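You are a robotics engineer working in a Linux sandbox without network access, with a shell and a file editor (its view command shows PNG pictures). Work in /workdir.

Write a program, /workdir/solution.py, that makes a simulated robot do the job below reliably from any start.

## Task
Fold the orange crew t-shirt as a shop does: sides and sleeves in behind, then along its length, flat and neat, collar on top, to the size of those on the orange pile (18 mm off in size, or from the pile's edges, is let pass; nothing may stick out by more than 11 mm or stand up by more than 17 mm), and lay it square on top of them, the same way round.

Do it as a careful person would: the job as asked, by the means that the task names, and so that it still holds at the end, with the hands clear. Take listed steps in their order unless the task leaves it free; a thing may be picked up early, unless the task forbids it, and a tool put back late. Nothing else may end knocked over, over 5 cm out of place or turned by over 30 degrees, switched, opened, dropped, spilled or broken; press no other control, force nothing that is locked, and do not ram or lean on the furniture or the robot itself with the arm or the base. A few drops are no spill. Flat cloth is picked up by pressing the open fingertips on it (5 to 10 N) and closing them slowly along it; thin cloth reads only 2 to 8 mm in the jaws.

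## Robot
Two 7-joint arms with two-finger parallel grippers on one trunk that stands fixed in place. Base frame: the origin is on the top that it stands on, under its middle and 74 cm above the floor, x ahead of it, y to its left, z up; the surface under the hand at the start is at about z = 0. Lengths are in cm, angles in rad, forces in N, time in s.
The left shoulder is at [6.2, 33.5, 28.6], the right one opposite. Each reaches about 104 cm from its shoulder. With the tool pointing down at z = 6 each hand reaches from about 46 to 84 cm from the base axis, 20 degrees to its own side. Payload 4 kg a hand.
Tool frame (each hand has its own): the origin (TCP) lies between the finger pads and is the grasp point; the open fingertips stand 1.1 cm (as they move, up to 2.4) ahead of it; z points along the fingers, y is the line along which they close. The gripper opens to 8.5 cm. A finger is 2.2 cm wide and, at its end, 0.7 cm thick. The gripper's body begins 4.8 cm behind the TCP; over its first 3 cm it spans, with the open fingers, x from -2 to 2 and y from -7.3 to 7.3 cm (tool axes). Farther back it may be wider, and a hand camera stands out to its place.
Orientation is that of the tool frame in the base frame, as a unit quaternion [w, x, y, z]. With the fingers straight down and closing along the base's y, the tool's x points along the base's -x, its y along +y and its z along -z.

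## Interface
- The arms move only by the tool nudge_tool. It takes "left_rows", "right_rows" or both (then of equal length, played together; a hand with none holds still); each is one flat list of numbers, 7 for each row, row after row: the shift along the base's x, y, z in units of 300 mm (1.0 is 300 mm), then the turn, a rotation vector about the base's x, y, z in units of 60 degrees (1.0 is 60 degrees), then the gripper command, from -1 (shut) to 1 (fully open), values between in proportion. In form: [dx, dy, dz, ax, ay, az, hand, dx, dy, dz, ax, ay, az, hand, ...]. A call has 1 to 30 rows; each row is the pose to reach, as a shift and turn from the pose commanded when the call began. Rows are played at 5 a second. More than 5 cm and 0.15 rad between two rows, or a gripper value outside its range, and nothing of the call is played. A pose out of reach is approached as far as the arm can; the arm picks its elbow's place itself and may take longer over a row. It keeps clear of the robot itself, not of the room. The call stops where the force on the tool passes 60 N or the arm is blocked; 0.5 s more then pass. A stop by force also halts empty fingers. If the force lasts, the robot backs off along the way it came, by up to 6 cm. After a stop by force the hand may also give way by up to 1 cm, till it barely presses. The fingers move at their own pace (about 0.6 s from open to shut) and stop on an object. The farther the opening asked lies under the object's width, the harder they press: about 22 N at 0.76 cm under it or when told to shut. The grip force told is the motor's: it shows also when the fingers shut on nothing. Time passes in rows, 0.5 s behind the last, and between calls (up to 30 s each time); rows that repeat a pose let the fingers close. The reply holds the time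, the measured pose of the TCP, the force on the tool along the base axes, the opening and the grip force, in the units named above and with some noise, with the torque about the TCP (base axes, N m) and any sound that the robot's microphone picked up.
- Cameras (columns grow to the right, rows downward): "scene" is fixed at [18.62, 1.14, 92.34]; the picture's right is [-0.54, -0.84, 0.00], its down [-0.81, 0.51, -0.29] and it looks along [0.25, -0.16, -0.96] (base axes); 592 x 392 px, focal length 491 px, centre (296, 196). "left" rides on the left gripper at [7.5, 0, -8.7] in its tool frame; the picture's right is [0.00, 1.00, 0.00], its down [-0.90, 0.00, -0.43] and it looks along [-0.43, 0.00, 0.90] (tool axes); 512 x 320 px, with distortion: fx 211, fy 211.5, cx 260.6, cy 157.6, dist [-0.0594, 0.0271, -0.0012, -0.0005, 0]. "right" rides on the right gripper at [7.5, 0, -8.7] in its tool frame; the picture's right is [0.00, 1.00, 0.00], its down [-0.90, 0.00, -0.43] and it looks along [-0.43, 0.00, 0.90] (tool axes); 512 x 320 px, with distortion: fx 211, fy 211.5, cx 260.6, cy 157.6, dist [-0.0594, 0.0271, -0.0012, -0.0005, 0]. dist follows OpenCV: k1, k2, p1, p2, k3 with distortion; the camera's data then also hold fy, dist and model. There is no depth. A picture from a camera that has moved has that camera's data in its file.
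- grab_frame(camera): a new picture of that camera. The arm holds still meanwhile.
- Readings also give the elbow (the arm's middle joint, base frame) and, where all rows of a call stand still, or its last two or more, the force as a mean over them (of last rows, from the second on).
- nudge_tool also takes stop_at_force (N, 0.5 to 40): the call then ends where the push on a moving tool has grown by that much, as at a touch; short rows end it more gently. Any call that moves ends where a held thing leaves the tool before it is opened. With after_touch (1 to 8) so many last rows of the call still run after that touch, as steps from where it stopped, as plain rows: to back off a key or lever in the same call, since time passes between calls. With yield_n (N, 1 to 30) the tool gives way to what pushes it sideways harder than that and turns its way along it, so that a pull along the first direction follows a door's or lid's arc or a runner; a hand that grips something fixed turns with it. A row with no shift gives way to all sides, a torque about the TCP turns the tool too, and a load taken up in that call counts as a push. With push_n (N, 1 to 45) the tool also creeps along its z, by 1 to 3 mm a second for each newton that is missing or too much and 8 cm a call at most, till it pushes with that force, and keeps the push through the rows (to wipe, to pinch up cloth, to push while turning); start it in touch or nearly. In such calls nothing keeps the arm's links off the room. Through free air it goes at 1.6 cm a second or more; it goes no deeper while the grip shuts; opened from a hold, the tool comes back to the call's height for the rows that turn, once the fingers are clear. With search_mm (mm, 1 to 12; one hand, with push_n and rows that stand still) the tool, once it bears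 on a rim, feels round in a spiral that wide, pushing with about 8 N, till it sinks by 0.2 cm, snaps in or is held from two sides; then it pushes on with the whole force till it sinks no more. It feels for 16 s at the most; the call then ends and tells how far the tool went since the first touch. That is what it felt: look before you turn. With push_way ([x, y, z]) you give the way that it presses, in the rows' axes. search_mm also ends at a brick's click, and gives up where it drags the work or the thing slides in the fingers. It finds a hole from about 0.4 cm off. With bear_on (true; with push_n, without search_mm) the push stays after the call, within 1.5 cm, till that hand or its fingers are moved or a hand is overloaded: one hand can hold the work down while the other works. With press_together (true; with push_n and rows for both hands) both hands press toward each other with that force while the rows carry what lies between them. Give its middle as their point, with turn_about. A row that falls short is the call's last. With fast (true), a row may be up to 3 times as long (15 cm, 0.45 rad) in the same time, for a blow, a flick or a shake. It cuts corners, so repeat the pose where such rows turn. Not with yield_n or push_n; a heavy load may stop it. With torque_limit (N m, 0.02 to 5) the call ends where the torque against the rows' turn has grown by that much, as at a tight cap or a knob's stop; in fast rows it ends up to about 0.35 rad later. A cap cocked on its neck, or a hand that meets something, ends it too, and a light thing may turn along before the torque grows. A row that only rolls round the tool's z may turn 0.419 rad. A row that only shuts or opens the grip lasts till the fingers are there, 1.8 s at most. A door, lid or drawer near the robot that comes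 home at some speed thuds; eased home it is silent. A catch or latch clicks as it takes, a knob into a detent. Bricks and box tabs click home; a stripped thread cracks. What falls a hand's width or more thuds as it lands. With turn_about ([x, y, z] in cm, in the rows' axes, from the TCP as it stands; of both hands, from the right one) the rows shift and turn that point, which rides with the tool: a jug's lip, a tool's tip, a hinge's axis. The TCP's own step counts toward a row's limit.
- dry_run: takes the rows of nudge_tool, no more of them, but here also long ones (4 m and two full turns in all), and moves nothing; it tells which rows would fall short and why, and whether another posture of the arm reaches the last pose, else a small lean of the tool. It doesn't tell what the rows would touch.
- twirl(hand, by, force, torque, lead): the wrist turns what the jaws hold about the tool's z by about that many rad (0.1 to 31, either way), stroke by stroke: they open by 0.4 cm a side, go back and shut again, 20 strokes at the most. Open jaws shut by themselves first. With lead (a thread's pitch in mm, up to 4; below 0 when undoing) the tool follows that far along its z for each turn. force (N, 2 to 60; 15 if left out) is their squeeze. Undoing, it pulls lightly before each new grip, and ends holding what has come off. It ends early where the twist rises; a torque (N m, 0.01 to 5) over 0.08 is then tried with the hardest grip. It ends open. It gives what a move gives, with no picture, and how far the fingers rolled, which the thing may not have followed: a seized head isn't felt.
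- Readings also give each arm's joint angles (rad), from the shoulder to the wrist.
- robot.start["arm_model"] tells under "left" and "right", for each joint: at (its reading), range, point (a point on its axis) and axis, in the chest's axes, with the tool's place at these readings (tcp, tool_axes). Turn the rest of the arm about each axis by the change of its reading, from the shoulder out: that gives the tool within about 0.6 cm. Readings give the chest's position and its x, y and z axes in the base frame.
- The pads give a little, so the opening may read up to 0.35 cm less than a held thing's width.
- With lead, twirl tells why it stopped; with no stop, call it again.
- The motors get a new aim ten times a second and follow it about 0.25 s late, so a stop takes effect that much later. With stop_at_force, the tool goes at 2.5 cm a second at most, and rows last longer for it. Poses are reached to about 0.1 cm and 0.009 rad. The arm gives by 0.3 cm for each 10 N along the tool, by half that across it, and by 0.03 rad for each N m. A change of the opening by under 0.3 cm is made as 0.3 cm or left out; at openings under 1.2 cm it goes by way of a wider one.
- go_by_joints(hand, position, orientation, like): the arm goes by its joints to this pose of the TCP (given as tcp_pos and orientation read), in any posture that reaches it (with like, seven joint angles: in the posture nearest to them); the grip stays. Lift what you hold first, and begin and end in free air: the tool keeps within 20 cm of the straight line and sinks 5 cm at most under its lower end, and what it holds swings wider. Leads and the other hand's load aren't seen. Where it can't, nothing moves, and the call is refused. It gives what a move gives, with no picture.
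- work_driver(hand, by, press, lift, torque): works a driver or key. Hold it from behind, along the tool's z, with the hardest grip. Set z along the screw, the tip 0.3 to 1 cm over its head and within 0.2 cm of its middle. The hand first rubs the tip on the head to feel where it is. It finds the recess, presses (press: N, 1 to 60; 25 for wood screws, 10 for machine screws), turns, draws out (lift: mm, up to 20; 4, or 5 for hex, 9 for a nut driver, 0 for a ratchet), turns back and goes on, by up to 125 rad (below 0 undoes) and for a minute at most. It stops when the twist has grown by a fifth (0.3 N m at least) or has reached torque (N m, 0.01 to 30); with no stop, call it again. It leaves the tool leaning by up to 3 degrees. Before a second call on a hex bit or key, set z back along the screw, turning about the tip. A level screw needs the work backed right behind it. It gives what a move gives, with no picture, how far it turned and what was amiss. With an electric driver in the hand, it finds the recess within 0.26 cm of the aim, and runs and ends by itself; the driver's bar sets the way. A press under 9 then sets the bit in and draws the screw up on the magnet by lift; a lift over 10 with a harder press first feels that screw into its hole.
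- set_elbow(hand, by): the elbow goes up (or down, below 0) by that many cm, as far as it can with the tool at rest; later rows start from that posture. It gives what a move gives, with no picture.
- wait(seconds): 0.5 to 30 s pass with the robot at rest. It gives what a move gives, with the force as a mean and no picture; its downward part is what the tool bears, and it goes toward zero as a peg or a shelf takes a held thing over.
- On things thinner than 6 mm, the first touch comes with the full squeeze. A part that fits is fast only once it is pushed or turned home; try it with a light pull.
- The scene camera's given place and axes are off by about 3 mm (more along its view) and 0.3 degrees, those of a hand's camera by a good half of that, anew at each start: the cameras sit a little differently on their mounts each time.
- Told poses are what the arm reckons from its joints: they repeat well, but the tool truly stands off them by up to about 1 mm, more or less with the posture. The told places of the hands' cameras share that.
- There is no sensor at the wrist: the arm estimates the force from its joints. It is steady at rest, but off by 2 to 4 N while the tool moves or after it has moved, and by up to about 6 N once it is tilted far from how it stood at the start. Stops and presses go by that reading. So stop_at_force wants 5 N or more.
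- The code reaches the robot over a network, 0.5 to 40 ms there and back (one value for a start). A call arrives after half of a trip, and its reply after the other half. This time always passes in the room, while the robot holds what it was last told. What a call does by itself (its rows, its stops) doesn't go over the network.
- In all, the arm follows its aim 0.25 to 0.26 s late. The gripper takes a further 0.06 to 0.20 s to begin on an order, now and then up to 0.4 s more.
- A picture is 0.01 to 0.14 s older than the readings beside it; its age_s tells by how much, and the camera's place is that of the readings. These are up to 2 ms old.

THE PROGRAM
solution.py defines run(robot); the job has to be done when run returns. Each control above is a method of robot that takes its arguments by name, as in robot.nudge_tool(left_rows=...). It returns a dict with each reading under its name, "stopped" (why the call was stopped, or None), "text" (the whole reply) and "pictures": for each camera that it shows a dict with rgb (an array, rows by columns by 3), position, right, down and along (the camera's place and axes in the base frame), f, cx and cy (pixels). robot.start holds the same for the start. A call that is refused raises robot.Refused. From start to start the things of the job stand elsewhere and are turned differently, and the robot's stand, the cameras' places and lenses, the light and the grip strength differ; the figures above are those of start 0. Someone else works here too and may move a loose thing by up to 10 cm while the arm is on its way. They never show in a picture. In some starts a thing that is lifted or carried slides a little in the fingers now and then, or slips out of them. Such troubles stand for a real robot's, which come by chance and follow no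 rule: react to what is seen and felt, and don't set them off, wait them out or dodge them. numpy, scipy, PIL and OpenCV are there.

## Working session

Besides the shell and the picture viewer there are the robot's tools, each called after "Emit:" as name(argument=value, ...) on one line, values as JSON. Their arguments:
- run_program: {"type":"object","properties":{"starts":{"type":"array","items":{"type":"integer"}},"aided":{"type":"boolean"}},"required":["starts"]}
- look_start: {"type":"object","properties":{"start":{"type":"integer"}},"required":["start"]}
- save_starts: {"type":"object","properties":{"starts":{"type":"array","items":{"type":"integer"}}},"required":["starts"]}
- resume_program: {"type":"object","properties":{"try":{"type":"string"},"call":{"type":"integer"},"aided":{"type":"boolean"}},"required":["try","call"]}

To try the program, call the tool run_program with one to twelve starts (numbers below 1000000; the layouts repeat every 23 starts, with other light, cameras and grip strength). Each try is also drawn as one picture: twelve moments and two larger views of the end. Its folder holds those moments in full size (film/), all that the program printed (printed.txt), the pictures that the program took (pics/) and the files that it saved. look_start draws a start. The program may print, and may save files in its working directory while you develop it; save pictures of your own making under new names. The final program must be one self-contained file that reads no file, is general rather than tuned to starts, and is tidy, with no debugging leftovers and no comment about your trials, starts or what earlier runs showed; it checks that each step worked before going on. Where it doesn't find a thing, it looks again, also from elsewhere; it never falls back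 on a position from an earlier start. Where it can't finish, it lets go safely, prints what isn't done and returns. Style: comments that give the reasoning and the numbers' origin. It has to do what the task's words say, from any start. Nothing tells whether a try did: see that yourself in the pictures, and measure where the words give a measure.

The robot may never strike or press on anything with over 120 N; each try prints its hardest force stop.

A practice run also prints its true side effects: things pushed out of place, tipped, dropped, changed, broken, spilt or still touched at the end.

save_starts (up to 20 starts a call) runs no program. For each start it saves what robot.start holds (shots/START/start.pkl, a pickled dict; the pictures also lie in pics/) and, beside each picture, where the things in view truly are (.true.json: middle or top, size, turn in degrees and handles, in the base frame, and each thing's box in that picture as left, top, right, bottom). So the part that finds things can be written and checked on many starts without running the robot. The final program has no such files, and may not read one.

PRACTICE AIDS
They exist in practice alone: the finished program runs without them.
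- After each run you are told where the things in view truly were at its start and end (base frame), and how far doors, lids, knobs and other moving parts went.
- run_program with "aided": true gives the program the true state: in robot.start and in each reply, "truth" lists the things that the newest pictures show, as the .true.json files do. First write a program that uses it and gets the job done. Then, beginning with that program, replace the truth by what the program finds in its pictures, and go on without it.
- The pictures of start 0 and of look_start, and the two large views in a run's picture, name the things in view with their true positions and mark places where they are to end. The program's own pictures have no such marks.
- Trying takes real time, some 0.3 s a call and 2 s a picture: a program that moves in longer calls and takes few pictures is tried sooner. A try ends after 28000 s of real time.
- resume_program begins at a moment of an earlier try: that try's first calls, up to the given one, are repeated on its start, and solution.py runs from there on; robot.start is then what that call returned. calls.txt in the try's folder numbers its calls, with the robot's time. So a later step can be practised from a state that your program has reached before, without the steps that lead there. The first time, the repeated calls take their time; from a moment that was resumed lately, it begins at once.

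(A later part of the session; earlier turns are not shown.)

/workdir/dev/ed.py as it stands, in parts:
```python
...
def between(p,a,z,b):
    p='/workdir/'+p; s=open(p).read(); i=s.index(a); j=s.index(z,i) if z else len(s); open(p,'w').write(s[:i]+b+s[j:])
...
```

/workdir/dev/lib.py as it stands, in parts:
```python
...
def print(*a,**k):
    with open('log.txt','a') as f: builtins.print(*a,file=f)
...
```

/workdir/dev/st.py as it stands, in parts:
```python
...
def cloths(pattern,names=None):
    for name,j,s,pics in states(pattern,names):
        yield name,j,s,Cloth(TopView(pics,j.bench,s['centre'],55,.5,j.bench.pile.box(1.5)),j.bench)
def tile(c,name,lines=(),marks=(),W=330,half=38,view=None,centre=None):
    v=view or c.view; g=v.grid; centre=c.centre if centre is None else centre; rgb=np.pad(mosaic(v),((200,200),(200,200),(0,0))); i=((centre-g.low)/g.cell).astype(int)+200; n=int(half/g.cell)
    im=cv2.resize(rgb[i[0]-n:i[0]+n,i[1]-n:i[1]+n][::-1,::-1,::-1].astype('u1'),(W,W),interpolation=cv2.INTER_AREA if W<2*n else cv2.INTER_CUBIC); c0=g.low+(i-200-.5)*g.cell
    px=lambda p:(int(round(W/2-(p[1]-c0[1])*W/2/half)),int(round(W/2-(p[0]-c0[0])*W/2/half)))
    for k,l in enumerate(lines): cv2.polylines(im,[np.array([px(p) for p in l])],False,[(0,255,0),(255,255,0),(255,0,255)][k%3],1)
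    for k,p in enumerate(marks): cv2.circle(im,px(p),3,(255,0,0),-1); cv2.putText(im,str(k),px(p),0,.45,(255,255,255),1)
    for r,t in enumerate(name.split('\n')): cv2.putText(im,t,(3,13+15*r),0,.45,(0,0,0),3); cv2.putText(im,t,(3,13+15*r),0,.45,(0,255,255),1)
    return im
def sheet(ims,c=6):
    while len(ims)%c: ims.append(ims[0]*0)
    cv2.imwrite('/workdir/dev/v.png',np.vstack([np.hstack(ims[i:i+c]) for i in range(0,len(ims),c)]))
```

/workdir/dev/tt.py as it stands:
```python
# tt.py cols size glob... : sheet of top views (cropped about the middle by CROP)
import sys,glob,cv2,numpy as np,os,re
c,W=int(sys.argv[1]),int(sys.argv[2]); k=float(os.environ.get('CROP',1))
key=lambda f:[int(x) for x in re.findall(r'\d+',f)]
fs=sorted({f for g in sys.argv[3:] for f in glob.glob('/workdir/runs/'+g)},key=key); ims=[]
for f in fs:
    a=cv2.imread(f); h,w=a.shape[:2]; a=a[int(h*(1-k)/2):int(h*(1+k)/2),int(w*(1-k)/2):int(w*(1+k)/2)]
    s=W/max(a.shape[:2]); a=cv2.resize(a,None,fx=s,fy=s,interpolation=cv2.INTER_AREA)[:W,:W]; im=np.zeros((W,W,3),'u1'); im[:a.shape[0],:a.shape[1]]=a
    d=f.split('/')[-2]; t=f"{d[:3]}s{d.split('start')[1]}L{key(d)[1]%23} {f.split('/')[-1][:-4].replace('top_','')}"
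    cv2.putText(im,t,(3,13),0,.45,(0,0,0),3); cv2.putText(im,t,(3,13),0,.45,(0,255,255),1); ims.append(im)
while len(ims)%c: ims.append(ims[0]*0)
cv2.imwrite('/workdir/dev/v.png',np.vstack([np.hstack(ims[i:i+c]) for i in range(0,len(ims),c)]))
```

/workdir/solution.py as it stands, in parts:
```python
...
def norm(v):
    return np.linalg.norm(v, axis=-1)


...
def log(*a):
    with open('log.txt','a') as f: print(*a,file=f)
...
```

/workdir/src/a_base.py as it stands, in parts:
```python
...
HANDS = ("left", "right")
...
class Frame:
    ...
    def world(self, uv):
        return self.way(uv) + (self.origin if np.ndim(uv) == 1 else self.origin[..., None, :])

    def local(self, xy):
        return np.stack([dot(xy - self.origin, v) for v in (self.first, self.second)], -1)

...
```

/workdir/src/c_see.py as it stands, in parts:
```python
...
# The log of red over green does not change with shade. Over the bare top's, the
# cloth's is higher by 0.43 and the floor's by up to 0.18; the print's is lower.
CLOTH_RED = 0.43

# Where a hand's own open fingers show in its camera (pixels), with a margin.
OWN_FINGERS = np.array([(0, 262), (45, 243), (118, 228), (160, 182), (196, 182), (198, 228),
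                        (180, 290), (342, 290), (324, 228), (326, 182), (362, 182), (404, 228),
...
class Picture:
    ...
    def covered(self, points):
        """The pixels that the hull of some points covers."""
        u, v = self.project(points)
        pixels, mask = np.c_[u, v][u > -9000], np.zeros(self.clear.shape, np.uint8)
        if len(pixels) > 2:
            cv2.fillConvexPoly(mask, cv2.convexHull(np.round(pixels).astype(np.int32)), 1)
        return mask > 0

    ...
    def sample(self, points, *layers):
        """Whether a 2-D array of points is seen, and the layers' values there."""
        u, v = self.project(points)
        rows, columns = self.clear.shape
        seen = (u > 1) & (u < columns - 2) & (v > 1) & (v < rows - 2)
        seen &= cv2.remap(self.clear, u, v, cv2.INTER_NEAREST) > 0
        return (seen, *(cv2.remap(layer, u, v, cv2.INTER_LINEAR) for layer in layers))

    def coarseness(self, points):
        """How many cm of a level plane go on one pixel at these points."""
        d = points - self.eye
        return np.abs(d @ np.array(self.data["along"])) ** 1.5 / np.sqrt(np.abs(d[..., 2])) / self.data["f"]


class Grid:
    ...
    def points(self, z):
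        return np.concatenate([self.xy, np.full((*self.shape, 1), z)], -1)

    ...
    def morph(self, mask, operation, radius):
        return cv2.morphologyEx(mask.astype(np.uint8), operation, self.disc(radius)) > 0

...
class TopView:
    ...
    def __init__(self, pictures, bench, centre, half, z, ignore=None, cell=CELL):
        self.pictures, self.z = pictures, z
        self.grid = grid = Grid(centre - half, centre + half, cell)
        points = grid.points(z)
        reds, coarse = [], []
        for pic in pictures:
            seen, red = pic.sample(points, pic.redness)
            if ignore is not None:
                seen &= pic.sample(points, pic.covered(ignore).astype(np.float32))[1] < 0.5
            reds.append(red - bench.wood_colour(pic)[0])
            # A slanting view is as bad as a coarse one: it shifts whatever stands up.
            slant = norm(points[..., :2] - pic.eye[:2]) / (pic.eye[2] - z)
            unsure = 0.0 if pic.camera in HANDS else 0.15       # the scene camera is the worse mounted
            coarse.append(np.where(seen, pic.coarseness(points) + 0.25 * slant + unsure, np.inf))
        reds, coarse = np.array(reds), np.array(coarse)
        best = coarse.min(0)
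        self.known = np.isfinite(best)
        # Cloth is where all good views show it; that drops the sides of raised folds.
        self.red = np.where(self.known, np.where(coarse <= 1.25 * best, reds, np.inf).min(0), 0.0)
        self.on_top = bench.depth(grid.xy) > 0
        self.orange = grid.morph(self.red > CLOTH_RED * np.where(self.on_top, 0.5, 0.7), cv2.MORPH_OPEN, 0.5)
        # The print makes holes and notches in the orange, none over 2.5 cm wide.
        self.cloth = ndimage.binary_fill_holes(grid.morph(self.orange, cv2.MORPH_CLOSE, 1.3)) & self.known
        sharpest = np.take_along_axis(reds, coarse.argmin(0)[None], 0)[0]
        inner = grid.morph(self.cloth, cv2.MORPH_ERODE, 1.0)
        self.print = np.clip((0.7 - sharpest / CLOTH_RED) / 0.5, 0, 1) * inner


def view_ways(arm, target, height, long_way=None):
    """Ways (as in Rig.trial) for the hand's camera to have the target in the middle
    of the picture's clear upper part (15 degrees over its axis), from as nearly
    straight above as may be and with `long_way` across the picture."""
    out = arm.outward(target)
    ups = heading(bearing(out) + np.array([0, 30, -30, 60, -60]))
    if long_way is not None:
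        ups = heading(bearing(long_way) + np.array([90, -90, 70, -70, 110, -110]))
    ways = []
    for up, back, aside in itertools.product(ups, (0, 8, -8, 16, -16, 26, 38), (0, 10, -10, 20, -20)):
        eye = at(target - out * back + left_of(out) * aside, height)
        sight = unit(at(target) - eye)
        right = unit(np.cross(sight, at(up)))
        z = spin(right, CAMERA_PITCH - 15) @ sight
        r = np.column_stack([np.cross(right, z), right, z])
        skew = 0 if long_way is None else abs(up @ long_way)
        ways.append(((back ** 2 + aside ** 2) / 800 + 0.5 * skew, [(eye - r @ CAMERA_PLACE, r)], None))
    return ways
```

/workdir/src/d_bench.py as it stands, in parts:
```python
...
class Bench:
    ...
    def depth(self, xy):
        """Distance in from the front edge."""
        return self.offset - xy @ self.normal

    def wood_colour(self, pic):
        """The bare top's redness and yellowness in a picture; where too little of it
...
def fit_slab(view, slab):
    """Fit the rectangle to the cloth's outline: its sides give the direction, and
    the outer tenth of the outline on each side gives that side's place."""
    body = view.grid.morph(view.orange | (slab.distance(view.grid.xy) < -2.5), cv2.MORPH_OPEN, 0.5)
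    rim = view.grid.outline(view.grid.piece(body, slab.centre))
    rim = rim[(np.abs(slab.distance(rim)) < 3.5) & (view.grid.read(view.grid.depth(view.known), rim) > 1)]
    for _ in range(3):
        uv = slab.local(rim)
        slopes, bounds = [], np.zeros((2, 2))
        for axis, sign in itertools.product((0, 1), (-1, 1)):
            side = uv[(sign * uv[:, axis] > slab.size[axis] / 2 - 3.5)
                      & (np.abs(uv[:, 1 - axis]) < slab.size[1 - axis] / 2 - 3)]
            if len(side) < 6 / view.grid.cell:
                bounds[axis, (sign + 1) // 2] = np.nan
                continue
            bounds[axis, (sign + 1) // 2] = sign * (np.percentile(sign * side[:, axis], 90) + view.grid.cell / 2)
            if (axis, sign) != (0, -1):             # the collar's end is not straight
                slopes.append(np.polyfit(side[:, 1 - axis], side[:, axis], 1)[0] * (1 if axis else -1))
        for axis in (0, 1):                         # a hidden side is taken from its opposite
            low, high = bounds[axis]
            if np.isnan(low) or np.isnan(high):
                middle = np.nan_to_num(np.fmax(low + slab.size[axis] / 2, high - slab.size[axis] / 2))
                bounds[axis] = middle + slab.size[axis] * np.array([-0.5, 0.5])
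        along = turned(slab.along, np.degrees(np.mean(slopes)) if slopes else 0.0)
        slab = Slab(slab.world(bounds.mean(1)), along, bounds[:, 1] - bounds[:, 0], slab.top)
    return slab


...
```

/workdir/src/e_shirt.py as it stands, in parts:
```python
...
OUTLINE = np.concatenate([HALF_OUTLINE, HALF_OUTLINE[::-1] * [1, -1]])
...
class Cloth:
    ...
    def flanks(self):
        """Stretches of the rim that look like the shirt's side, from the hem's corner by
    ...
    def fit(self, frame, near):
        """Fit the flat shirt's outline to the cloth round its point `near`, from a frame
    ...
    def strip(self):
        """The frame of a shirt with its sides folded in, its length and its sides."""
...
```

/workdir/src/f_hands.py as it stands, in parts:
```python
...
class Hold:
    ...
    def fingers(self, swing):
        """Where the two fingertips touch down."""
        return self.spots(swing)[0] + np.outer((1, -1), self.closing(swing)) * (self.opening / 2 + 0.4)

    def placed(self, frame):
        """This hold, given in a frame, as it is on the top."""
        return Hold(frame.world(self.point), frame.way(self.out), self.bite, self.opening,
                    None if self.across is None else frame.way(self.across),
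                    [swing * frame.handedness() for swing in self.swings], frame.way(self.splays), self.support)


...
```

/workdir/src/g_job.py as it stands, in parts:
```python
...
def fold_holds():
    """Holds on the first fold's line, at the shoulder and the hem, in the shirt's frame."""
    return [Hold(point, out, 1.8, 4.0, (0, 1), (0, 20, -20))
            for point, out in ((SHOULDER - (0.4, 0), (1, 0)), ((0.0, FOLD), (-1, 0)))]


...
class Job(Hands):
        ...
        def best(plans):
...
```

```bash
cd /workdir && cat > dev/t20.py <<'X'
import sys; sys.path.insert(0,'/workdir/dev'); from st import *
ims=[]
for pat in ('058_start469','058_start474','061_start506','061_start508','061_start510','061_start514','061_start519','061_start524'):
    L=list(cloths(pat,['side','diag','strip'])); k=[i for i,x in enumerate(L) if 'strip' in x[0]][0]
    (n0,j,s,c),(n1,j1,s1,c1)=L[k-1],L[k]
    p,shirt,_=c.flanks()[0]; fits=[c.fit(shirt,h.point) for h in fold_holds()]; holds=[h.placed(f) for h,(f,_) in zip(fold_holds(),fits)]
    t=s['truth']; ims.append(tile(c,n0,[f.world(np.r_[OUTLINE,OUTLINE[:1]]) for f,_ in fits]+[h.fingers(0) for h in holds],t['own_corners']+[t['neck']],470,32))
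    print(n0,'hem in fit',fits[1][0].local(np.array(t['own_corners'])[:2,:2]).round(1).tolist(),'sh: sleeves,neck',fits[0][0].local(np.array(t['own_corners'][2:]+[t['neck']])[:,:2]).round(1).tolist(),'print',fits[0][0].local(c.print_middle).round(1),round(c.print_area))
    f,l,sd=c1.strip(); t=s1['truth']; print('   strip',f.local(np.array(t['own_corners']+[t['neck']])[:,:2]).round(1).tolist(),f.local(c1.print_middle).round(1),sd[[0,20,40]].round(1).tolist())
    ims.append(tile(c1,n1,[],t['own_corners']+[t['neck']],470,28))
sheet(ims,4)
X
python3 dev/t20.py; grep -E 'pic\[' runs/050_start60/log.txt | cut -c1-200
```

```text
058s469.4side hem in fit [[0.1, 16.2], [3.5, -1.5]] sh: sleeves,neck [[45.4, -18.3], [37.7, 25.4], [44.8, 7.8]] print [32.6  2.8] 32
   strip [[1.4, 7.2], [0.5, -1.6], [36.6, 5.7], [39.0, -1.9], [46.8, -0.0]] [32.1 -1.1] [[-9.8, 10.3], [-10.2, 10.2], [-10.0, 10.8]]
058s474.5side hem in fit [[7.8, -2.8], [14.5, 23.2]] sh: sleeves,neck [[38.1, 25.3], [37.3, -27.0], [46.9, -1.8]] print [31.7 -0.4] 63
   strip [[-0.5, 8.6], [4.7, -5.2], [41.8, 1.7], [33.4, -6.1], [48.3, 2.8]] [32.6  0.5] [[-10.9, 11.0], [-10.5, 10.8], [-10.3, 10.1]]
061s506.5side hem in fit [[0.8, 16.2], [3.6, -11.2]] sh: sleeves,neck [[33.1, 7.3], [35.8, 21.8], [46.7, -0.6]] print [34.7  0.5] 27
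   strip [[1.2, 7.5], [1.3, -3.9], [36.2, 8.6], [40.0, -0.4], [46.1, -1.6]] [32.9 -3. ] [[-10.1, 10.9], [-10.6, 10.2], [-9.7, 10.8]]
061s508.7side hem in fit [[11.5, -8.6], [-0.4, 19.6]] sh: sleeves,neck [[38.9, 24.5], [26.1, -1.1], [46.6, -1.6]] print [31.7 -0.9] 60
   strip [[5.3, 10.2], [1.3, -5.5], [35.3, 2.1], [26.9, -4.7], [39.5, 1.9]] [25.1 -0.1] [[-11.3, 9.4], [-10.3, 10.3], [0.0, 0.0]]
061s510.3diag hem in fit [[22.4, 11.4], [0.5, 16.8]] sh: sleeves,neck [[38.7, 24.7], [37.9, -21.2], [46.8, -1.9]] print [31.6  0.1] 42
   strip [[0.3, 6.2], [0.7, -5.4], [38.9, -0.2], [32.4, -7.7], [46.4, 3.3]] [30.   1.8] [[-10.5, 10.7], [-9.7, 9.5], [-9.9, 9.3]]
061s514.5side hem in fit [[-2.7, -2.6], [-0.9, 16.2]] sh: sleeves,neck [[42.3, 16.1], [28.0, 4.0], [46.7, -7.5]] print [18.4 -3.6] 63
   strip [[-0.4, 4.6], [7.1, -2.7], [45.1, -4.5], [28.2, -6.8], [45.2, 7.8]] [30.9  2.6] [[-10.8, 10.2], [-10.7, 10.6], [-11.4, 10.9]]
061s519.7side hem in fit [[0.6, -7.1], [0.5, 16.5]] sh: sleeves,neck [[39.9, 17.5], [31.1, -0.3], [46.8, -4.8]] print [34.6 -3.4] 18
   strip [[-0.4, 4.0], [7.7, -5.3], [46.7, 0.1], [34.7, -8.5], [47.5, 12.7]] [31.5  2.2] [[-1.7, 8.5], [-9.5, 10.8], [-6.7, 13.9]]
061s524.4side hem in fit [[-0.1, 17.5], [1.0, -8.0]] sh: sleeves,neck [[31.8, 1.7], [39.1, 24.7], [46.6, -2.1]] print [33.1 -1. ] 43
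   strip [[0.7, 7.2], [-0.6, -7.5], [34.4, 8.0], [37.5, 1.0], [46.2, -1.9]] [31.1 -2.4] [[-11.4, 10.7], [-11.0, 10.8], [-9.7, 10.1]]
#3 pic[0] left  [[30.2, -22.4, 0.2], [49.4, -21.8, 1.7], [38.8, 15.0, 1.6], [21.8, 12.8, 0.5]] [47.0, 24.7, 0.2] 0.75 2.7
#4 pic[1] right  [[30.2, -22.4, 0.2], [49.4, -21.8, 1.7], [38.8, 15.0, 1.6], [21.8, 12.8, 0.5]] [47.0, 24.7, 0.2] 0.75 2.7
#21 pic[2] left  [[32.6, -4.1, 0.2], [40.3, -4.3, 0.2], [27.8, 27.5, 0.1], [38.5, 32.7, 1.1]] [38.6, 42.9, 0.2] 0.51 2.6
#22 pic[3] right  [[32.6, -4.1, 0.2], [40.3, -4.3, 0.2], [27.8, 27.5, 0.1], [38.5, 32.7, 1.1]] [38.6, 42.9, 0.2] 0.51 2.6
#34 pic[4] left  [[33.0, -4.7, 0.5], [42.2, -5.2, 0.7], [30.5, -12.9, 1.1], [36.7, -8.7, 1.6]] [40.4, -2.7, 0.4] 0.29 3.5
#35 pic[5] right  [[33.0, -4.7, 0.5], [42.2, -5.2, 0.7], [30.5, -12.9, 1.1], [36.7, -8.7, 1.6]] [40.4, -2.7, 0.4] 0.29 3.5
```

View /workdir/dev/v.png

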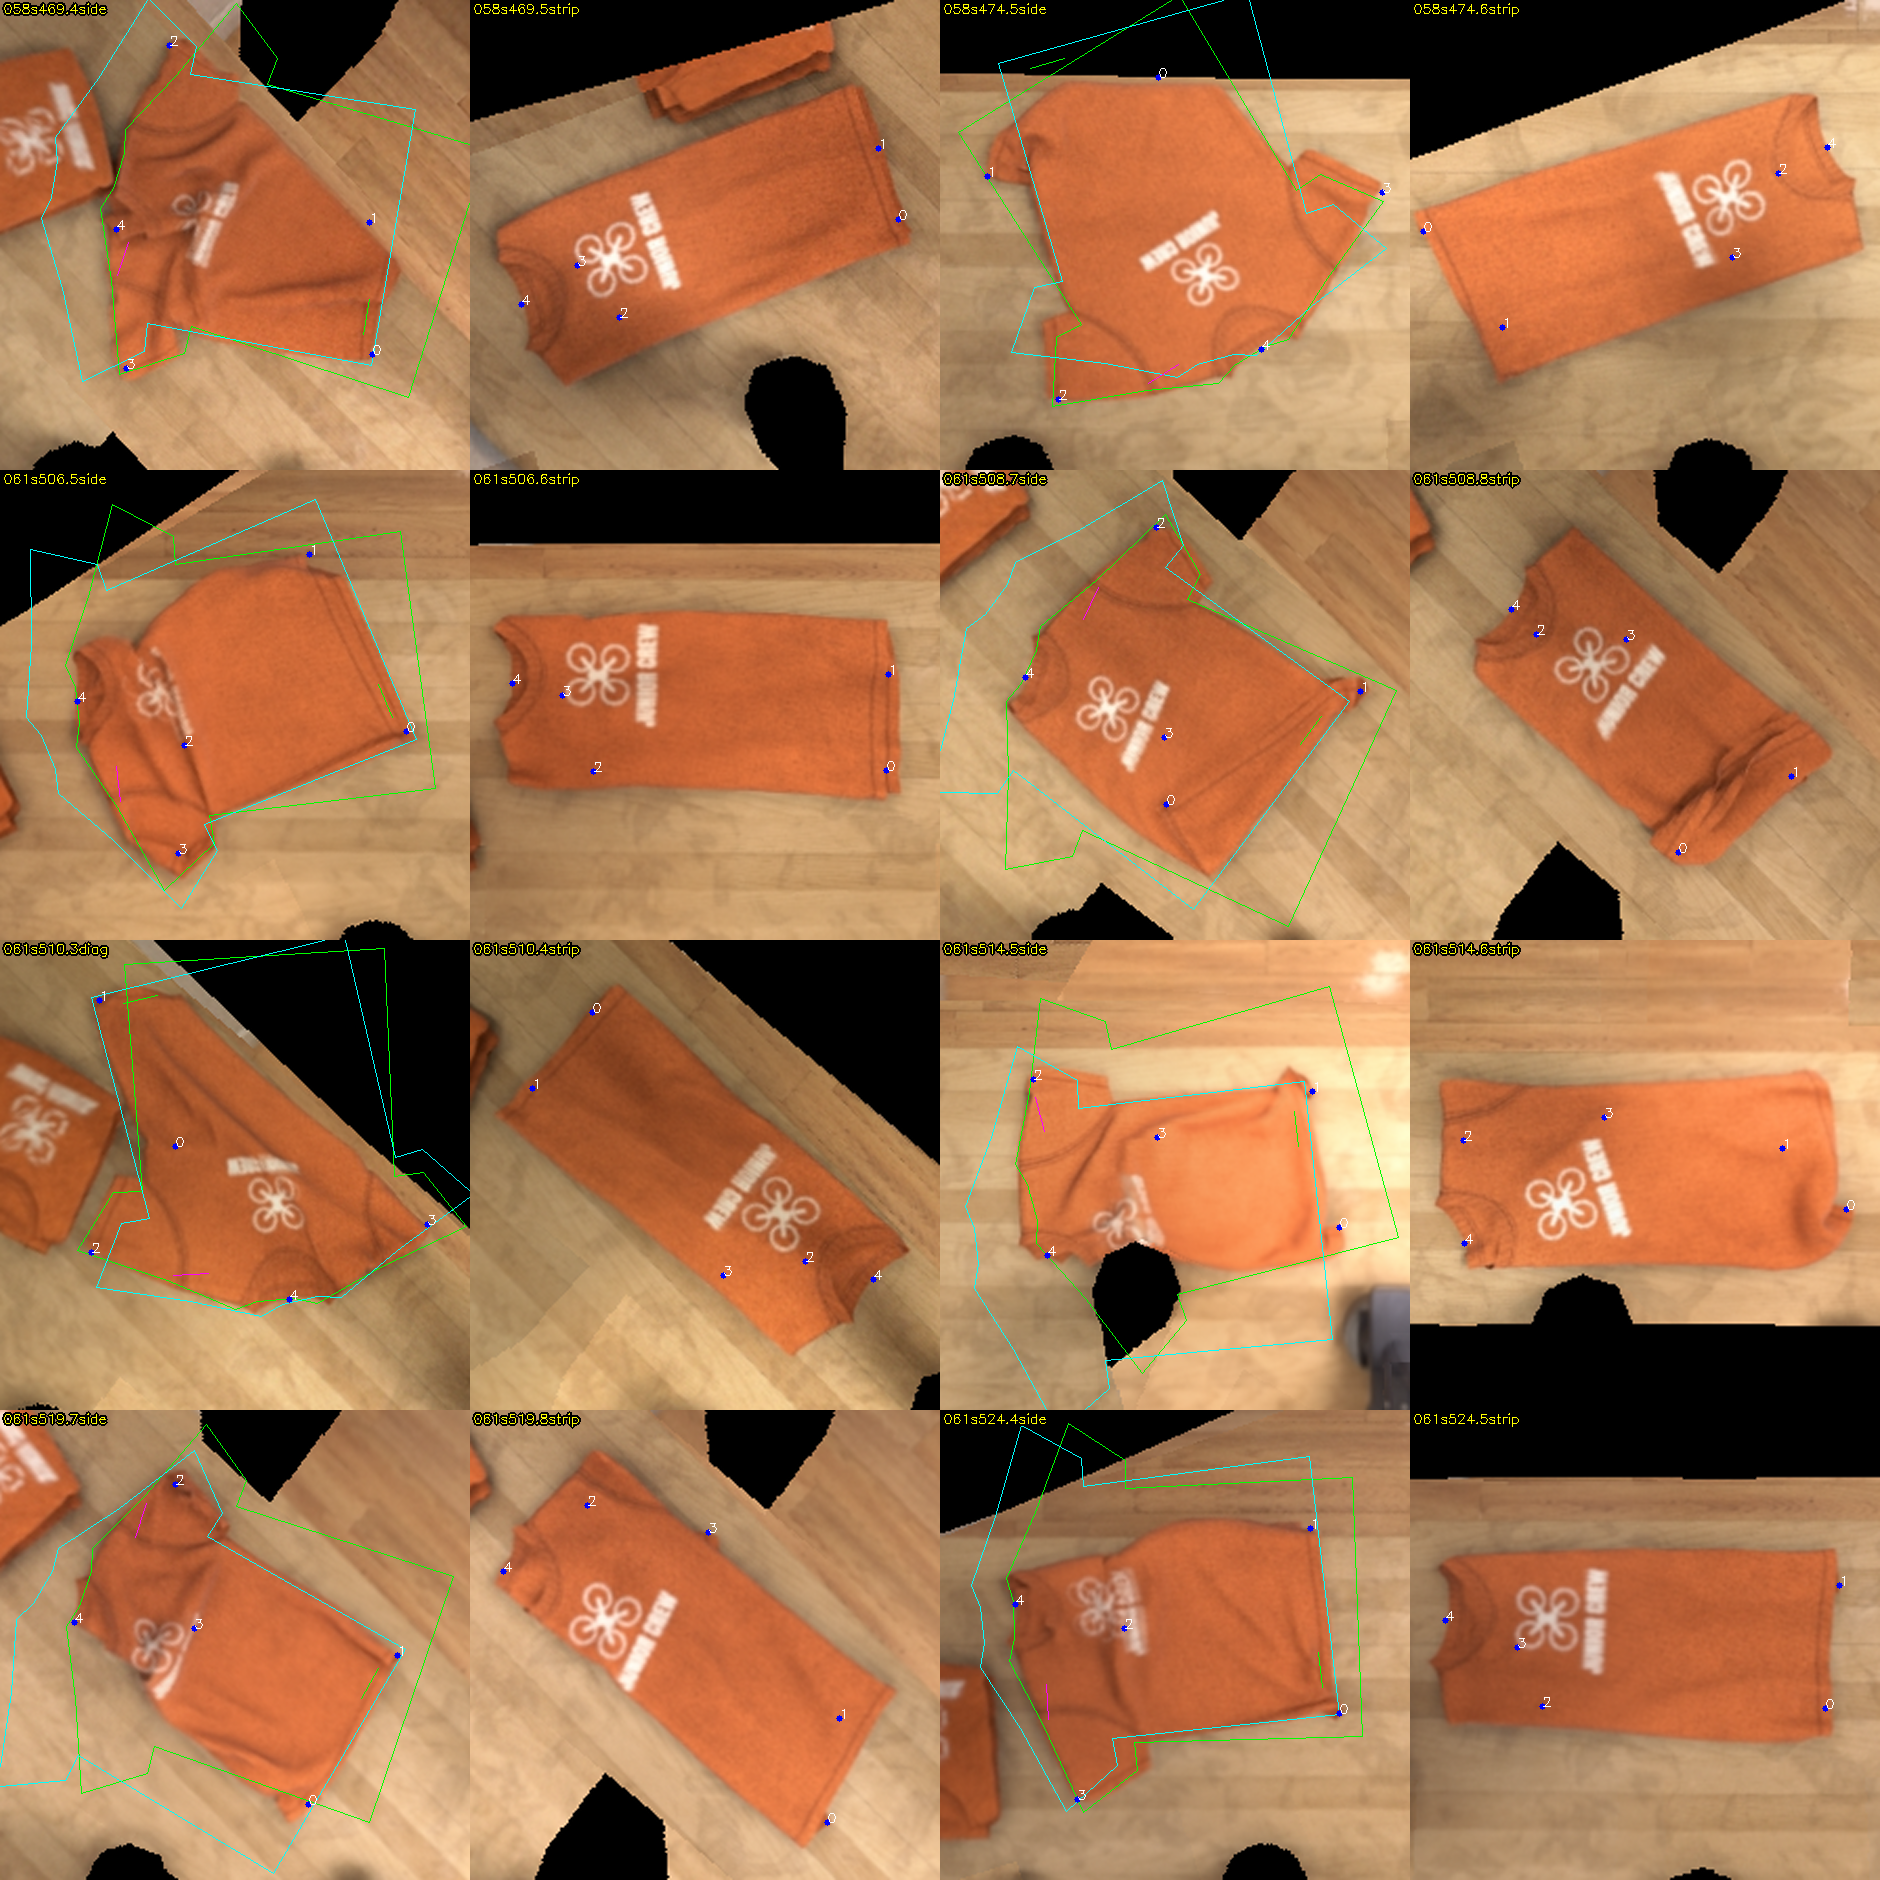

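```bash
cd /workdir && cat > dev/t21.py <<'X'
import re,glob,numpy as np
for d in sorted(glob.glob('/workdir/runs/061*')):
    L=open(d+'/log.txt').readlines(); seg=[]; k=0
    for l in L:
        if l.startswith('SEE'):
            if 'SEE side' in l:
                out=[]
                for s in seg:
                    m=re.findall(r'[lr]:\[([^\]]*)\] F\[([^\]]*)\] o([\d.]+)',s)
                    if 'nudge' in s and len(m)==2:
                        p=[np.array(eval(x[0])) for x in m]; out.append((np.linalg.norm(p[0]-p[1]),p[0][2],float(m[0][2]),float(m[1][2])))
                held=[o for o in out if o[2]<2]
                print(d[-3:],k,[x.strip()[9:75] for x in seg if 'NOTE lay' in x][-1],' '.join(f'{o[0]:.1f}' for o in held),held[1][2:])
            seg=[]; k+=1
        else: seg.append(l)
X
python3 dev/t21.py; grep -n "zlay(j" runs/050_start60/solution.py | tail -2; grep variant runs/050_start60/log.txt
```

```text
506 4 ('left', 'right') [48.0, -10.0] 100 10 18 0.21 0.13 0.0 cpu 60 24.0 23.0 24.2 25.4 26.7 27.8 29.0 30.2 31.5 32.6 33.7 34.8 36.2 34.9 (0.32, 0.35)
506 5 ('left', 'right') [28.0, -22.0] 120 -150 18 0.47 0.41 0.21 cpu 61 32.8 31.4 32.6 33.8 35.1 36.2 37.4 36.2 (0.41, 0.23)
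507 2 ('right', 'left') [46.0, -8.0] -90 0 13 1.62 0.9 0.54 cpu 56 34.2 31.5 32.6 33.7 34.9 36.2 37.3 36.3 (0.36, 0.36)
507 3 ('left', 'right') [22.0, -28.0] 100 -170 18 0.95 0.87 0.39 cpu 59 37.8 31.5 32.6 33.7 34.9 36.3 37.3 36.1 (0.29, 0.39)
508 4 ('right', 'left') [52.0, 8.0] -130 -40 18 0.38 0.33 0.19 cpu 64 31.0 30.5 31.7 32.9 34.1 35.4 36.5 35.4 (0.29, 0.36)
508 5 ('left', 'right') [52.0, 8.0] 50 -40 18 0.34 0.3 0.26 cpu 66 31.9 31.4 32.6 33.8 34.9 33.8 (0.29, 0.4)
508 6 ('left', 'right') [52.0, 8.0] 50 -40 18 0.36 0.31 0.26 cpu 67 30.4 28.7 29.9 31.2 32.4 33.5 34.8 33.4 (0.29, 0.4)
508 7 ('left', 'right') [28.0, 20.0] 50 140 18 0.49 0.27 0.11 cpu 69 32.2 31.4 32.6 33.8 34.9 33.9 (0.32, 0.36)
512 5 ('left', 'right') [26.0, -26.0] 110 -160 13 1.31 1.15 0.87 cpu 53 41.8 31.4 32.7 33.8 34.9 36.2 37.4 36.2 (0.32, 0.28)
512 6 ('left', 'right') [24.0, -26.0] 110 -160 13 1.38 1.17 0.78 cpu 58 37.0 31.4 32.7 33.7 35.0 36.2 37.4 36.2 (0.28, 0.32)
512 7 ('left', 'right') [26.0, -26.0] 110 -160 13 1.47 1.19 0.87 cpu 64 38.2 31.4 32.6 33.8 35.0 36.1 37.4 36.2 (0.35, 0.32)
512 8 ('right', 'left') [22.0, -26.0] -60 -150 13 3.35 2.98 2.53 cpu 65 33.2 29.4 30.6 31.8 30.5 (0.35, 0.45)
514 4 ('right', 'left') [34.0, 36.0] -90 0 9 5.31 4.51 4.23 cpu 57 29.9 30.8 32.0 33.2 34.4 35.6 36.8 38.0 36.7 (0.36, 0.36)
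514 5 ('left', 'right') [34.0, 30.0] 90 0 9 6.03 5.65 5.56 cpu 59 32.8 31.4 32.7 33.8 35.0 36.1 37.3 36.2 (0.32, 0.43)
515 4 ('left', 'right') [38.0, 2.0] 50 -40 9 2.14 2.09 1.99 cpu 61 33.4 31.4 32.6 33.8 35.1 36.2 37.5 36.2 (0.37, 0.32)
515 5 ('left', 'right') [28.0, 16.0] 50 140 13 2.04 1.48 1.23 cpu 64 33.6 31.4 32.6 33.7 34.9 36.2 37.4 36.2 (0.37, 0.37)
515 6 ('left', 'right') [38.0, 2.0] 50 -40 9 2.09 2.02 1.99 cpu 65 34.8 31.4 32.6 33.8 35.0 36.2 37.3 36.3 (0.37, 0.37)
515 7 ('left', 'right') [30.0, 10.0] 60 150 9 2.04 1.82 1.69 cpu 67 33.9 31.4 32.6 33.8 35.0 36.2 37.4 36.2 (0.32, 0.37)
517 4 ('left', 'right') [44.0, 6.0] 40 -50 13 1.13 1.08 1.02 cpu 60 32.3 31.4 32.5 33.8 34.9 36.2 37.3 36.2 (0.32, 0.44)
517 5 ('left', 'right') [24.0, 22.0] 60 150 18 1.1 0.93 0.51 cpu 61 33.2 31.4 32.6 34.0 35.1 36.2 37.4 36.2 (0.37, 0.37)
517 6 ('left', 'right') [44.0, 6.0] 40 -50 13 1.5 1.18 1.02 cpu 63 33.2 31.4 32.6 33.8 34.9 36.3 35.0 (0.32, 0.39)
517 7 ('left', 'right') [24.0, 22.0] 60 150 18 1.07 0.93 0.51 cpu 64 33.6 31.4 32.6 33.7 35.1 36.2 37.4 36.3 (0.32, 0.39)
519 4 ('left', 'right') [32.0, 26.0] 70 160 18 0.48 0.44 0.28 cpu 64 37.0 31.4 32.7 33.8 35.0 36.1 37.4 36.2 (0.48, 0.37)
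519 7 ('left', 'right') [48.0, 12.0] 50 -40 13 1.08 0.61 0.34 cpu 70 32.4 31.4 32.6 33.7 35.0 36.2 37.3 36.1 (0.33, 0.41)
524 4 ('left', 'right') [24.0, -26.0] 110 -160 18 1.59 1.13 0.43 cpu 56 30.8 30.2 31.4 32.6 33.9 35.0 36.2 37.4 36.2 (0.28, 0.31)
1653:def zlay(j,vs,vh,Hs,Hh,X=49.,Y=18.,less=1.):
1678:    zlay(j,*{'a':(12,12.2,21,21.5),'b':(11,12.2,19,21.5),'c':(10.5,11.5,18,20),'d':(11,12.2,19,21.5)}[v])
variant ['a']
```

```bash
cd /workdir && cat > dev/t22.py <<'X'
import sys; sys.path.insert(0,'/workdir/dev'); from st import *
ims=[]
want=['515.4','517.6','519.8','514.4','514.1','519.4','512.5','506.5','474.5','507.4']
for name,j,s,c in cloths('061_start51[24579],061_start50[67],058_start474'):
    if not any(name[4:].startswith(w) for w in want): continue
    v=c.view; g=v.grid; P=g.points(v.z); best=np.full(g.shape,np.inf); Y=np.zeros(g.shape); R=Y.copy(); Bl=Y.copy()
    for p in v.pictures:
        seen,r,y,b=p.sample(P,p.redness,p.yellowness,np.log(p.rgb[...,2].astype('f4')+4)); w=j.bench.wood_colour(p)
        co=np.where(seen,p.coarseness(P)+.25*norm(P[...,:2]-p.eye[:2])/p.eye[2],np.inf); k=co<best; best[k]=co[k]
        ring=seen&(c.depth<-2)&(c.depth>-8)&v.on_top
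        Y[k]=(y-w[1])[k]; R[k]=(r-w[0])[k]; Bl[k]=(b-np.median(b[ring]))[k] if ring.any() else 0
    ims.append(tile(c,name,W=240,half=30))
    i=((c.centre-g.low)/g.cell).astype(int); n=120
    for lay,sc in((R,1.5),(Y-.6*R,2.5),(Bl,1.)):
        a=np.pad(lay,200)[i[0]+200-n:i[0]+200+n,i[1]+200-n:i[1]+200+n][::-1,::-1]; ims.append(cv2.applyColorMap(np.clip(128+255*sc*a/2*1.5,0,255).astype('u1'),cv2.COLORMAP_JET))
sheet(ims,8)
X
python3 dev/t22.py
```

```text
(no output)
```

View /workdir/dev/v.png

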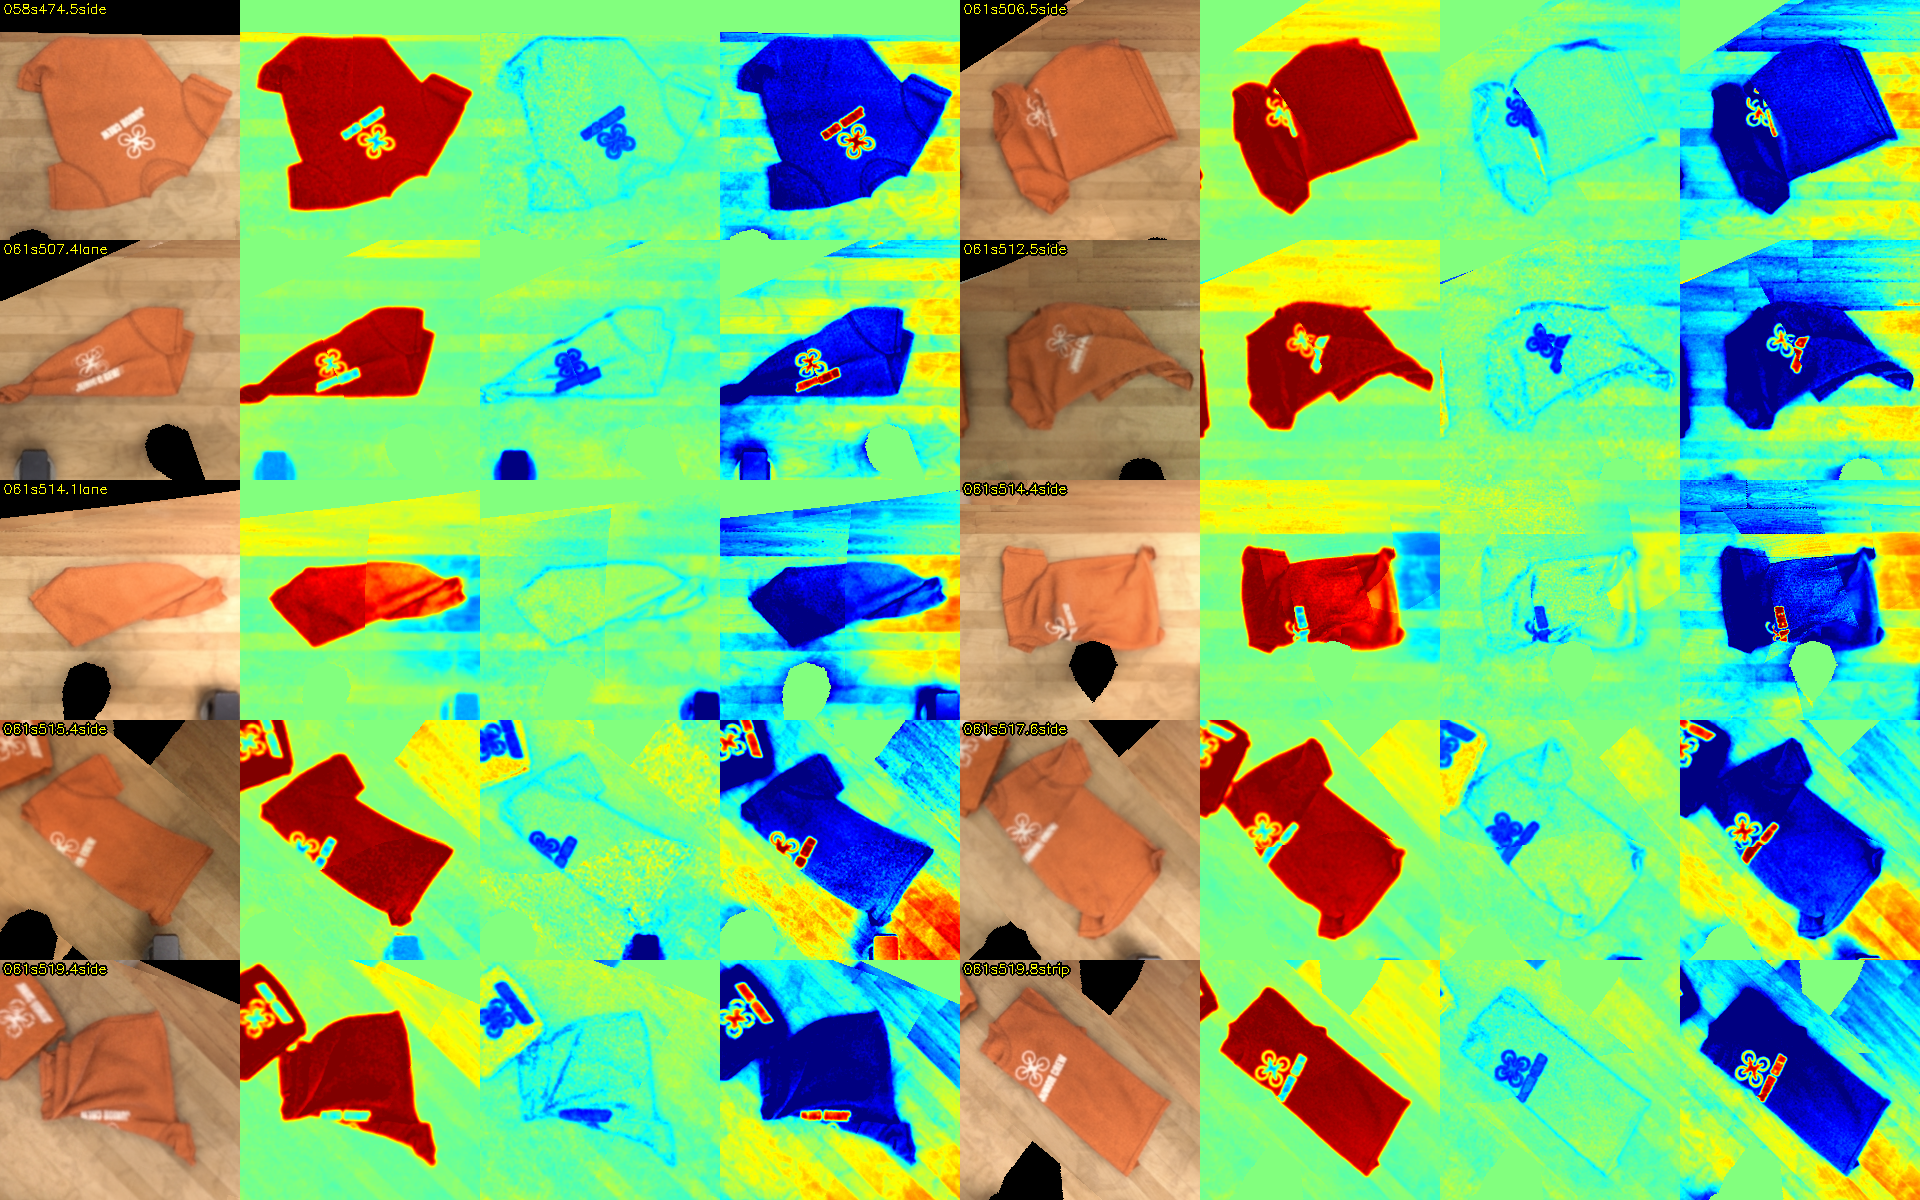

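```bash
cd /workdir && for r in runs/01[4-9]_start60 runs/02[0-9]_start60 runs/03[0-3]_start60; do echo "$r $(grep -h variant $r/log.txt) $(ls $r | grep top_ | tr '\n' ' ')"; done; python3 dev/tt.py 8 240 '01[4-9]_start60/top_*' '02[0-9]_start60/top_*'; for r in 018 019 020 021 022 025 026 027; do echo "-- $r"; sed -n '/^def body/,/^def run/p' runs/${r}_start60/solution.py | md5sum; done; sed -n '/^def body/,/^def run/p' runs/022_start60/solution.py | cut -c1-260
```

```text
runs/014_start60 variant ['a'] top_01_fold2.png 
runs/015_start60 variant ['b'] 
runs/016_start60 variant ['e18'] top_01_e18.png 
runs/017_start60 variant ['c112'] top_01_c112.png 
runs/018_start60 variant ['e28'] top_01_e28.png 
runs/019_start60 variant ['c212'] top_01_c212.png 
runs/020_start60 variant ['a'] top_01_a.png 
runs/021_start60 variant ['b'] top_01_b.png 
runs/022_start60 variant ['a'] 
runs/025_start60 variant ['a'] top_01_p0.png top_02_p1.png top_03_end.png 
runs/026_start60 variant ['b'] top_01_p0.png 
runs/027_start60 variant ['c'] top_01_p0.png top_02_end.png 
runs/028_start60 variant ['d'] top_01_slide.png top_02_twist.png top_03_slide2.png 
runs/029_start60 variant ['e'] top_01_p0.png 
runs/030_start60 variant ['a'] top_01_before.png top_03_first.png top_05_a.png 
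runs/031_start60 variant ['b'] top_01_before.png top_03_first.png top_05_b.png 
runs/032_start60 variant ['c'] top_01_before.png top_03_c.png 
runs/033_start60 variant ['d'] top_01_d.png 
-- 018
5ed949f76ebc5df817fef9ddd8c6bd05  -
-- 019
5ed949f76ebc5df817fef9ddd8c6bd05  -
-- 020
eba5c30d9647099a21ab9d818efb7689  -
-- 021
eba5c30d9647099a21ab9d818efb7689  -
-- 022
bf2debcb16992ff451308a56eed910a0  -
-- 025
6786b077ddf470bb1202a3bc80bcb1bc  -
-- 026
6786b077ddf470bb1202a3bc80bcb1bc  -
-- 027
6786b077ddf470bb1202a3bc80bcb1bc  -
def body(g):
    v=variant()
    h='left'; r=tool_down([1,0]); 
    pl={h:[(np.array([45,-3,10.]),r),(np.array([45,-18,10.]),r)],'right':[(np.array([44,-42,16.]),tool_down([1,0],[0,55]))]*2}
    pl2={h:pl[h],'right':[(np.array([44,-42,16.]),tool_down([-1,0],[0,55]))]*2}
    i,q,c=g.choose([pl,pl2]); g.take_up(q)
    def pic():
        g.move({h:(g.aim[h][0]+[0,0,.3],),'rows':5}); g.picture('right'); log('TOP',g.robot.truth['shirt']['top_z'],g.robot.truth['shirt']['centre'])
    pic()
    for y in(-3.2,-8,-13):
        legs=[]
        for x in(40,45,50.5):
            legs+=[{h:(np.array([x,y,7.5]),r,4.5)},{h:(np.array([x,y,2.35]),),'rows':2}]
            g.move(*legs); legs=[{h:(np.array([x,y,7.5]),)}]
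        g.move(*legs,{h:(np.array([45,y+3,14]),)}); pic()
    g.robot.wait(seconds=5); pic()

def run(robot):
```

View /workdir/dev/v.png

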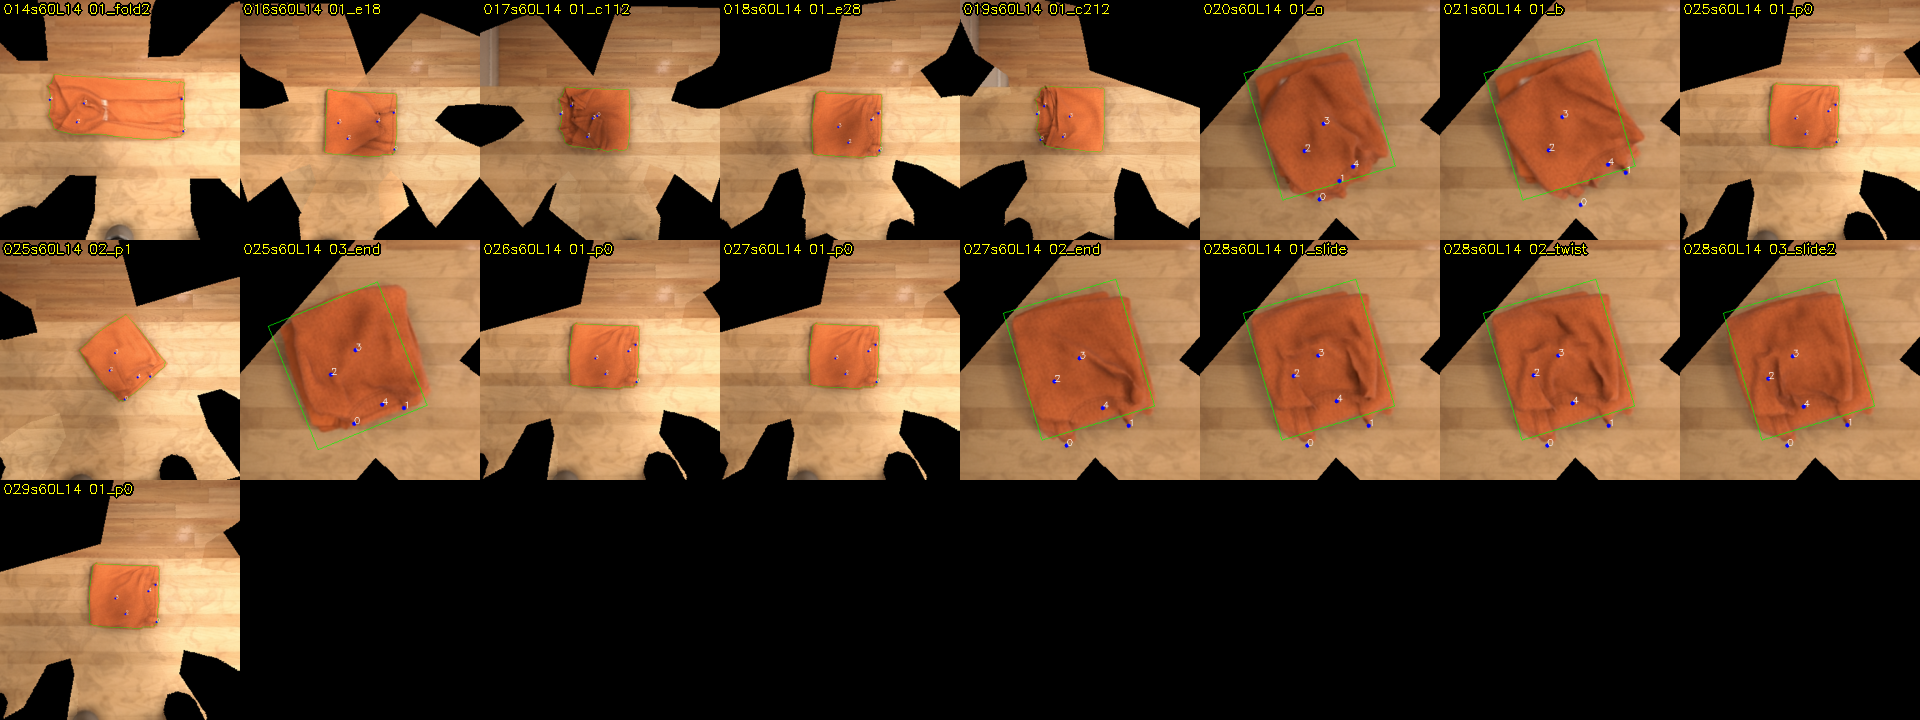

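```bash
cd /workdir && cp -r src old/src_061 && python3 - <<'X'
import sys; sys.path.insert(0,'dev'); from ed import *
sub(C,"""# cloth's is higher by 0.43 and the floor's by up to 0.18; the print's is lower.
CLOTH_RED = 0.43
""","""# cloth's is higher by 0.43 and the floor's by up to 0.18; the print's is lower.
# With that, the log of green over blue rises 0.6 times as much for cloth and floor
# alike; the white print's falls short of this by 0.18, a blurred edge's by 0.07.
CLOTH_RED, YELLOW_FOR_RED, PRINT_PALE = 0.43, 0.6, 0.18
""")
between(C,"        reds, coarse = [], []\n","\n\ndef view_ways",'''        layers = []
        for pic in pictures:
            seen, red, yellow, rgb = pic.sample(points, pic.redness, pic.yellowness, pic.rgb)
            if ignore is not None:
                seen &= pic.sample(points, pic.covered(ignore).astype(np.float32))[1] < 0.5
            red, yellow = (layer - wood for layer, wood in zip((red, yellow), bench.wood_colour(pic)))
            red = np.where(rgb[..., 0] > 240, np.maximum(red, yellow / YELLOW_FOR_RED), red)    # red is overexposed
            pale = (YELLOW_FOR_RED * red - yellow) * (rgb[..., 1] > 0.7 * np.median(pic.rgb[..., 1]))
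            # A slanting view is as bad as a coarse one: it shifts whatever stands up.
            slant = norm(points[..., :2] - pic.eye[:2]) / (pic.eye[2] - z)
            unsure = 0.0 if pic.camera in HANDS else 0.15       # the scene camera is the worse mounted
            layers.append((red, pale, np.where(seen, pic.coarseness(points) + 0.25 * slant + unsure, np.inf)))
        reds, pales, coarse = (np.array(layer) for layer in zip(*layers))
        best = coarse.min(0)
        self.known = np.isfinite(best)
        # Cloth is where all good views show it; that drops the sides of raised folds.
        self.red = np.where(self.known, np.where(coarse <= 1.25 * best, reds, np.inf).min(0), 0.0)
        self.on_top = bench.depth(grid.xy) > 0
        orange = grid.morph(self.red > CLOTH_RED * np.where(self.on_top, 0.5, 0.7), cv2.MORPH_OPEN, 0.5)
        # The print makes pale holes and notches in the orange, none over 8 cm wide.
        red, pale = (np.take_along_axis(layer, coarse.argmin(0)[None], 0)[0] for layer in (reds, pales))
        printed = grid.morph(self.known & (pale > 0.65 * PRINT_PALE), cv2.MORPH_OPEN, 0.5)
        printed &= grid.morph(grid.morph(orange, cv2.MORPH_CLOSE, 4.0), cv2.MORPH_DILATE, 1.0)
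        self.cloth = ndimage.binary_fill_holes(grid.morph(orange | printed, cv2.MORPH_CLOSE, 1.0)) & self.known
        near_print = grid.morph(printed, cv2.MORPH_DILATE, 1.0) & self.cloth
        self.print = np.clip((0.7 - red / CLOTH_RED) / 0.5, 0, 1) * near_print
''')
sub(D,"view.orange | (slab","view.cloth | (slab")
X
cat > dev/t23.py <<'X'
import sys; sys.path.insert(0,'/workdir/dev'); from st import *
ims=[]
for name,j,s,c in cloths(sys.argv[1],sys.argv[2].split(',')):
    im=tile(c,name+f' p{c.print_area:.0f}',[c.rim],W=192,half=32); g=c.view.grid; i=((c.centre-g.low)/g.cell).astype(int); n=128
    a=cv2.resize(np.pad(c.view.print*c.mask,200)[i[0]+200-n:i[0]+200+n,i[1]+200-n:i[1]+200+n][::-1,::-1].astype('f4'),(192,192))[...,None]; ims.append((im*(1-a)+a*[255,0,0]).astype('u1'))
sheet(ims,10)
X
export OMP_NUM_THREADS=1; time python3 dev/t23.py '061*' lane,diag,side,strip,packet
```

```text
real	0m23.175s
user	0m23.280s
sys	0m0.681s
```

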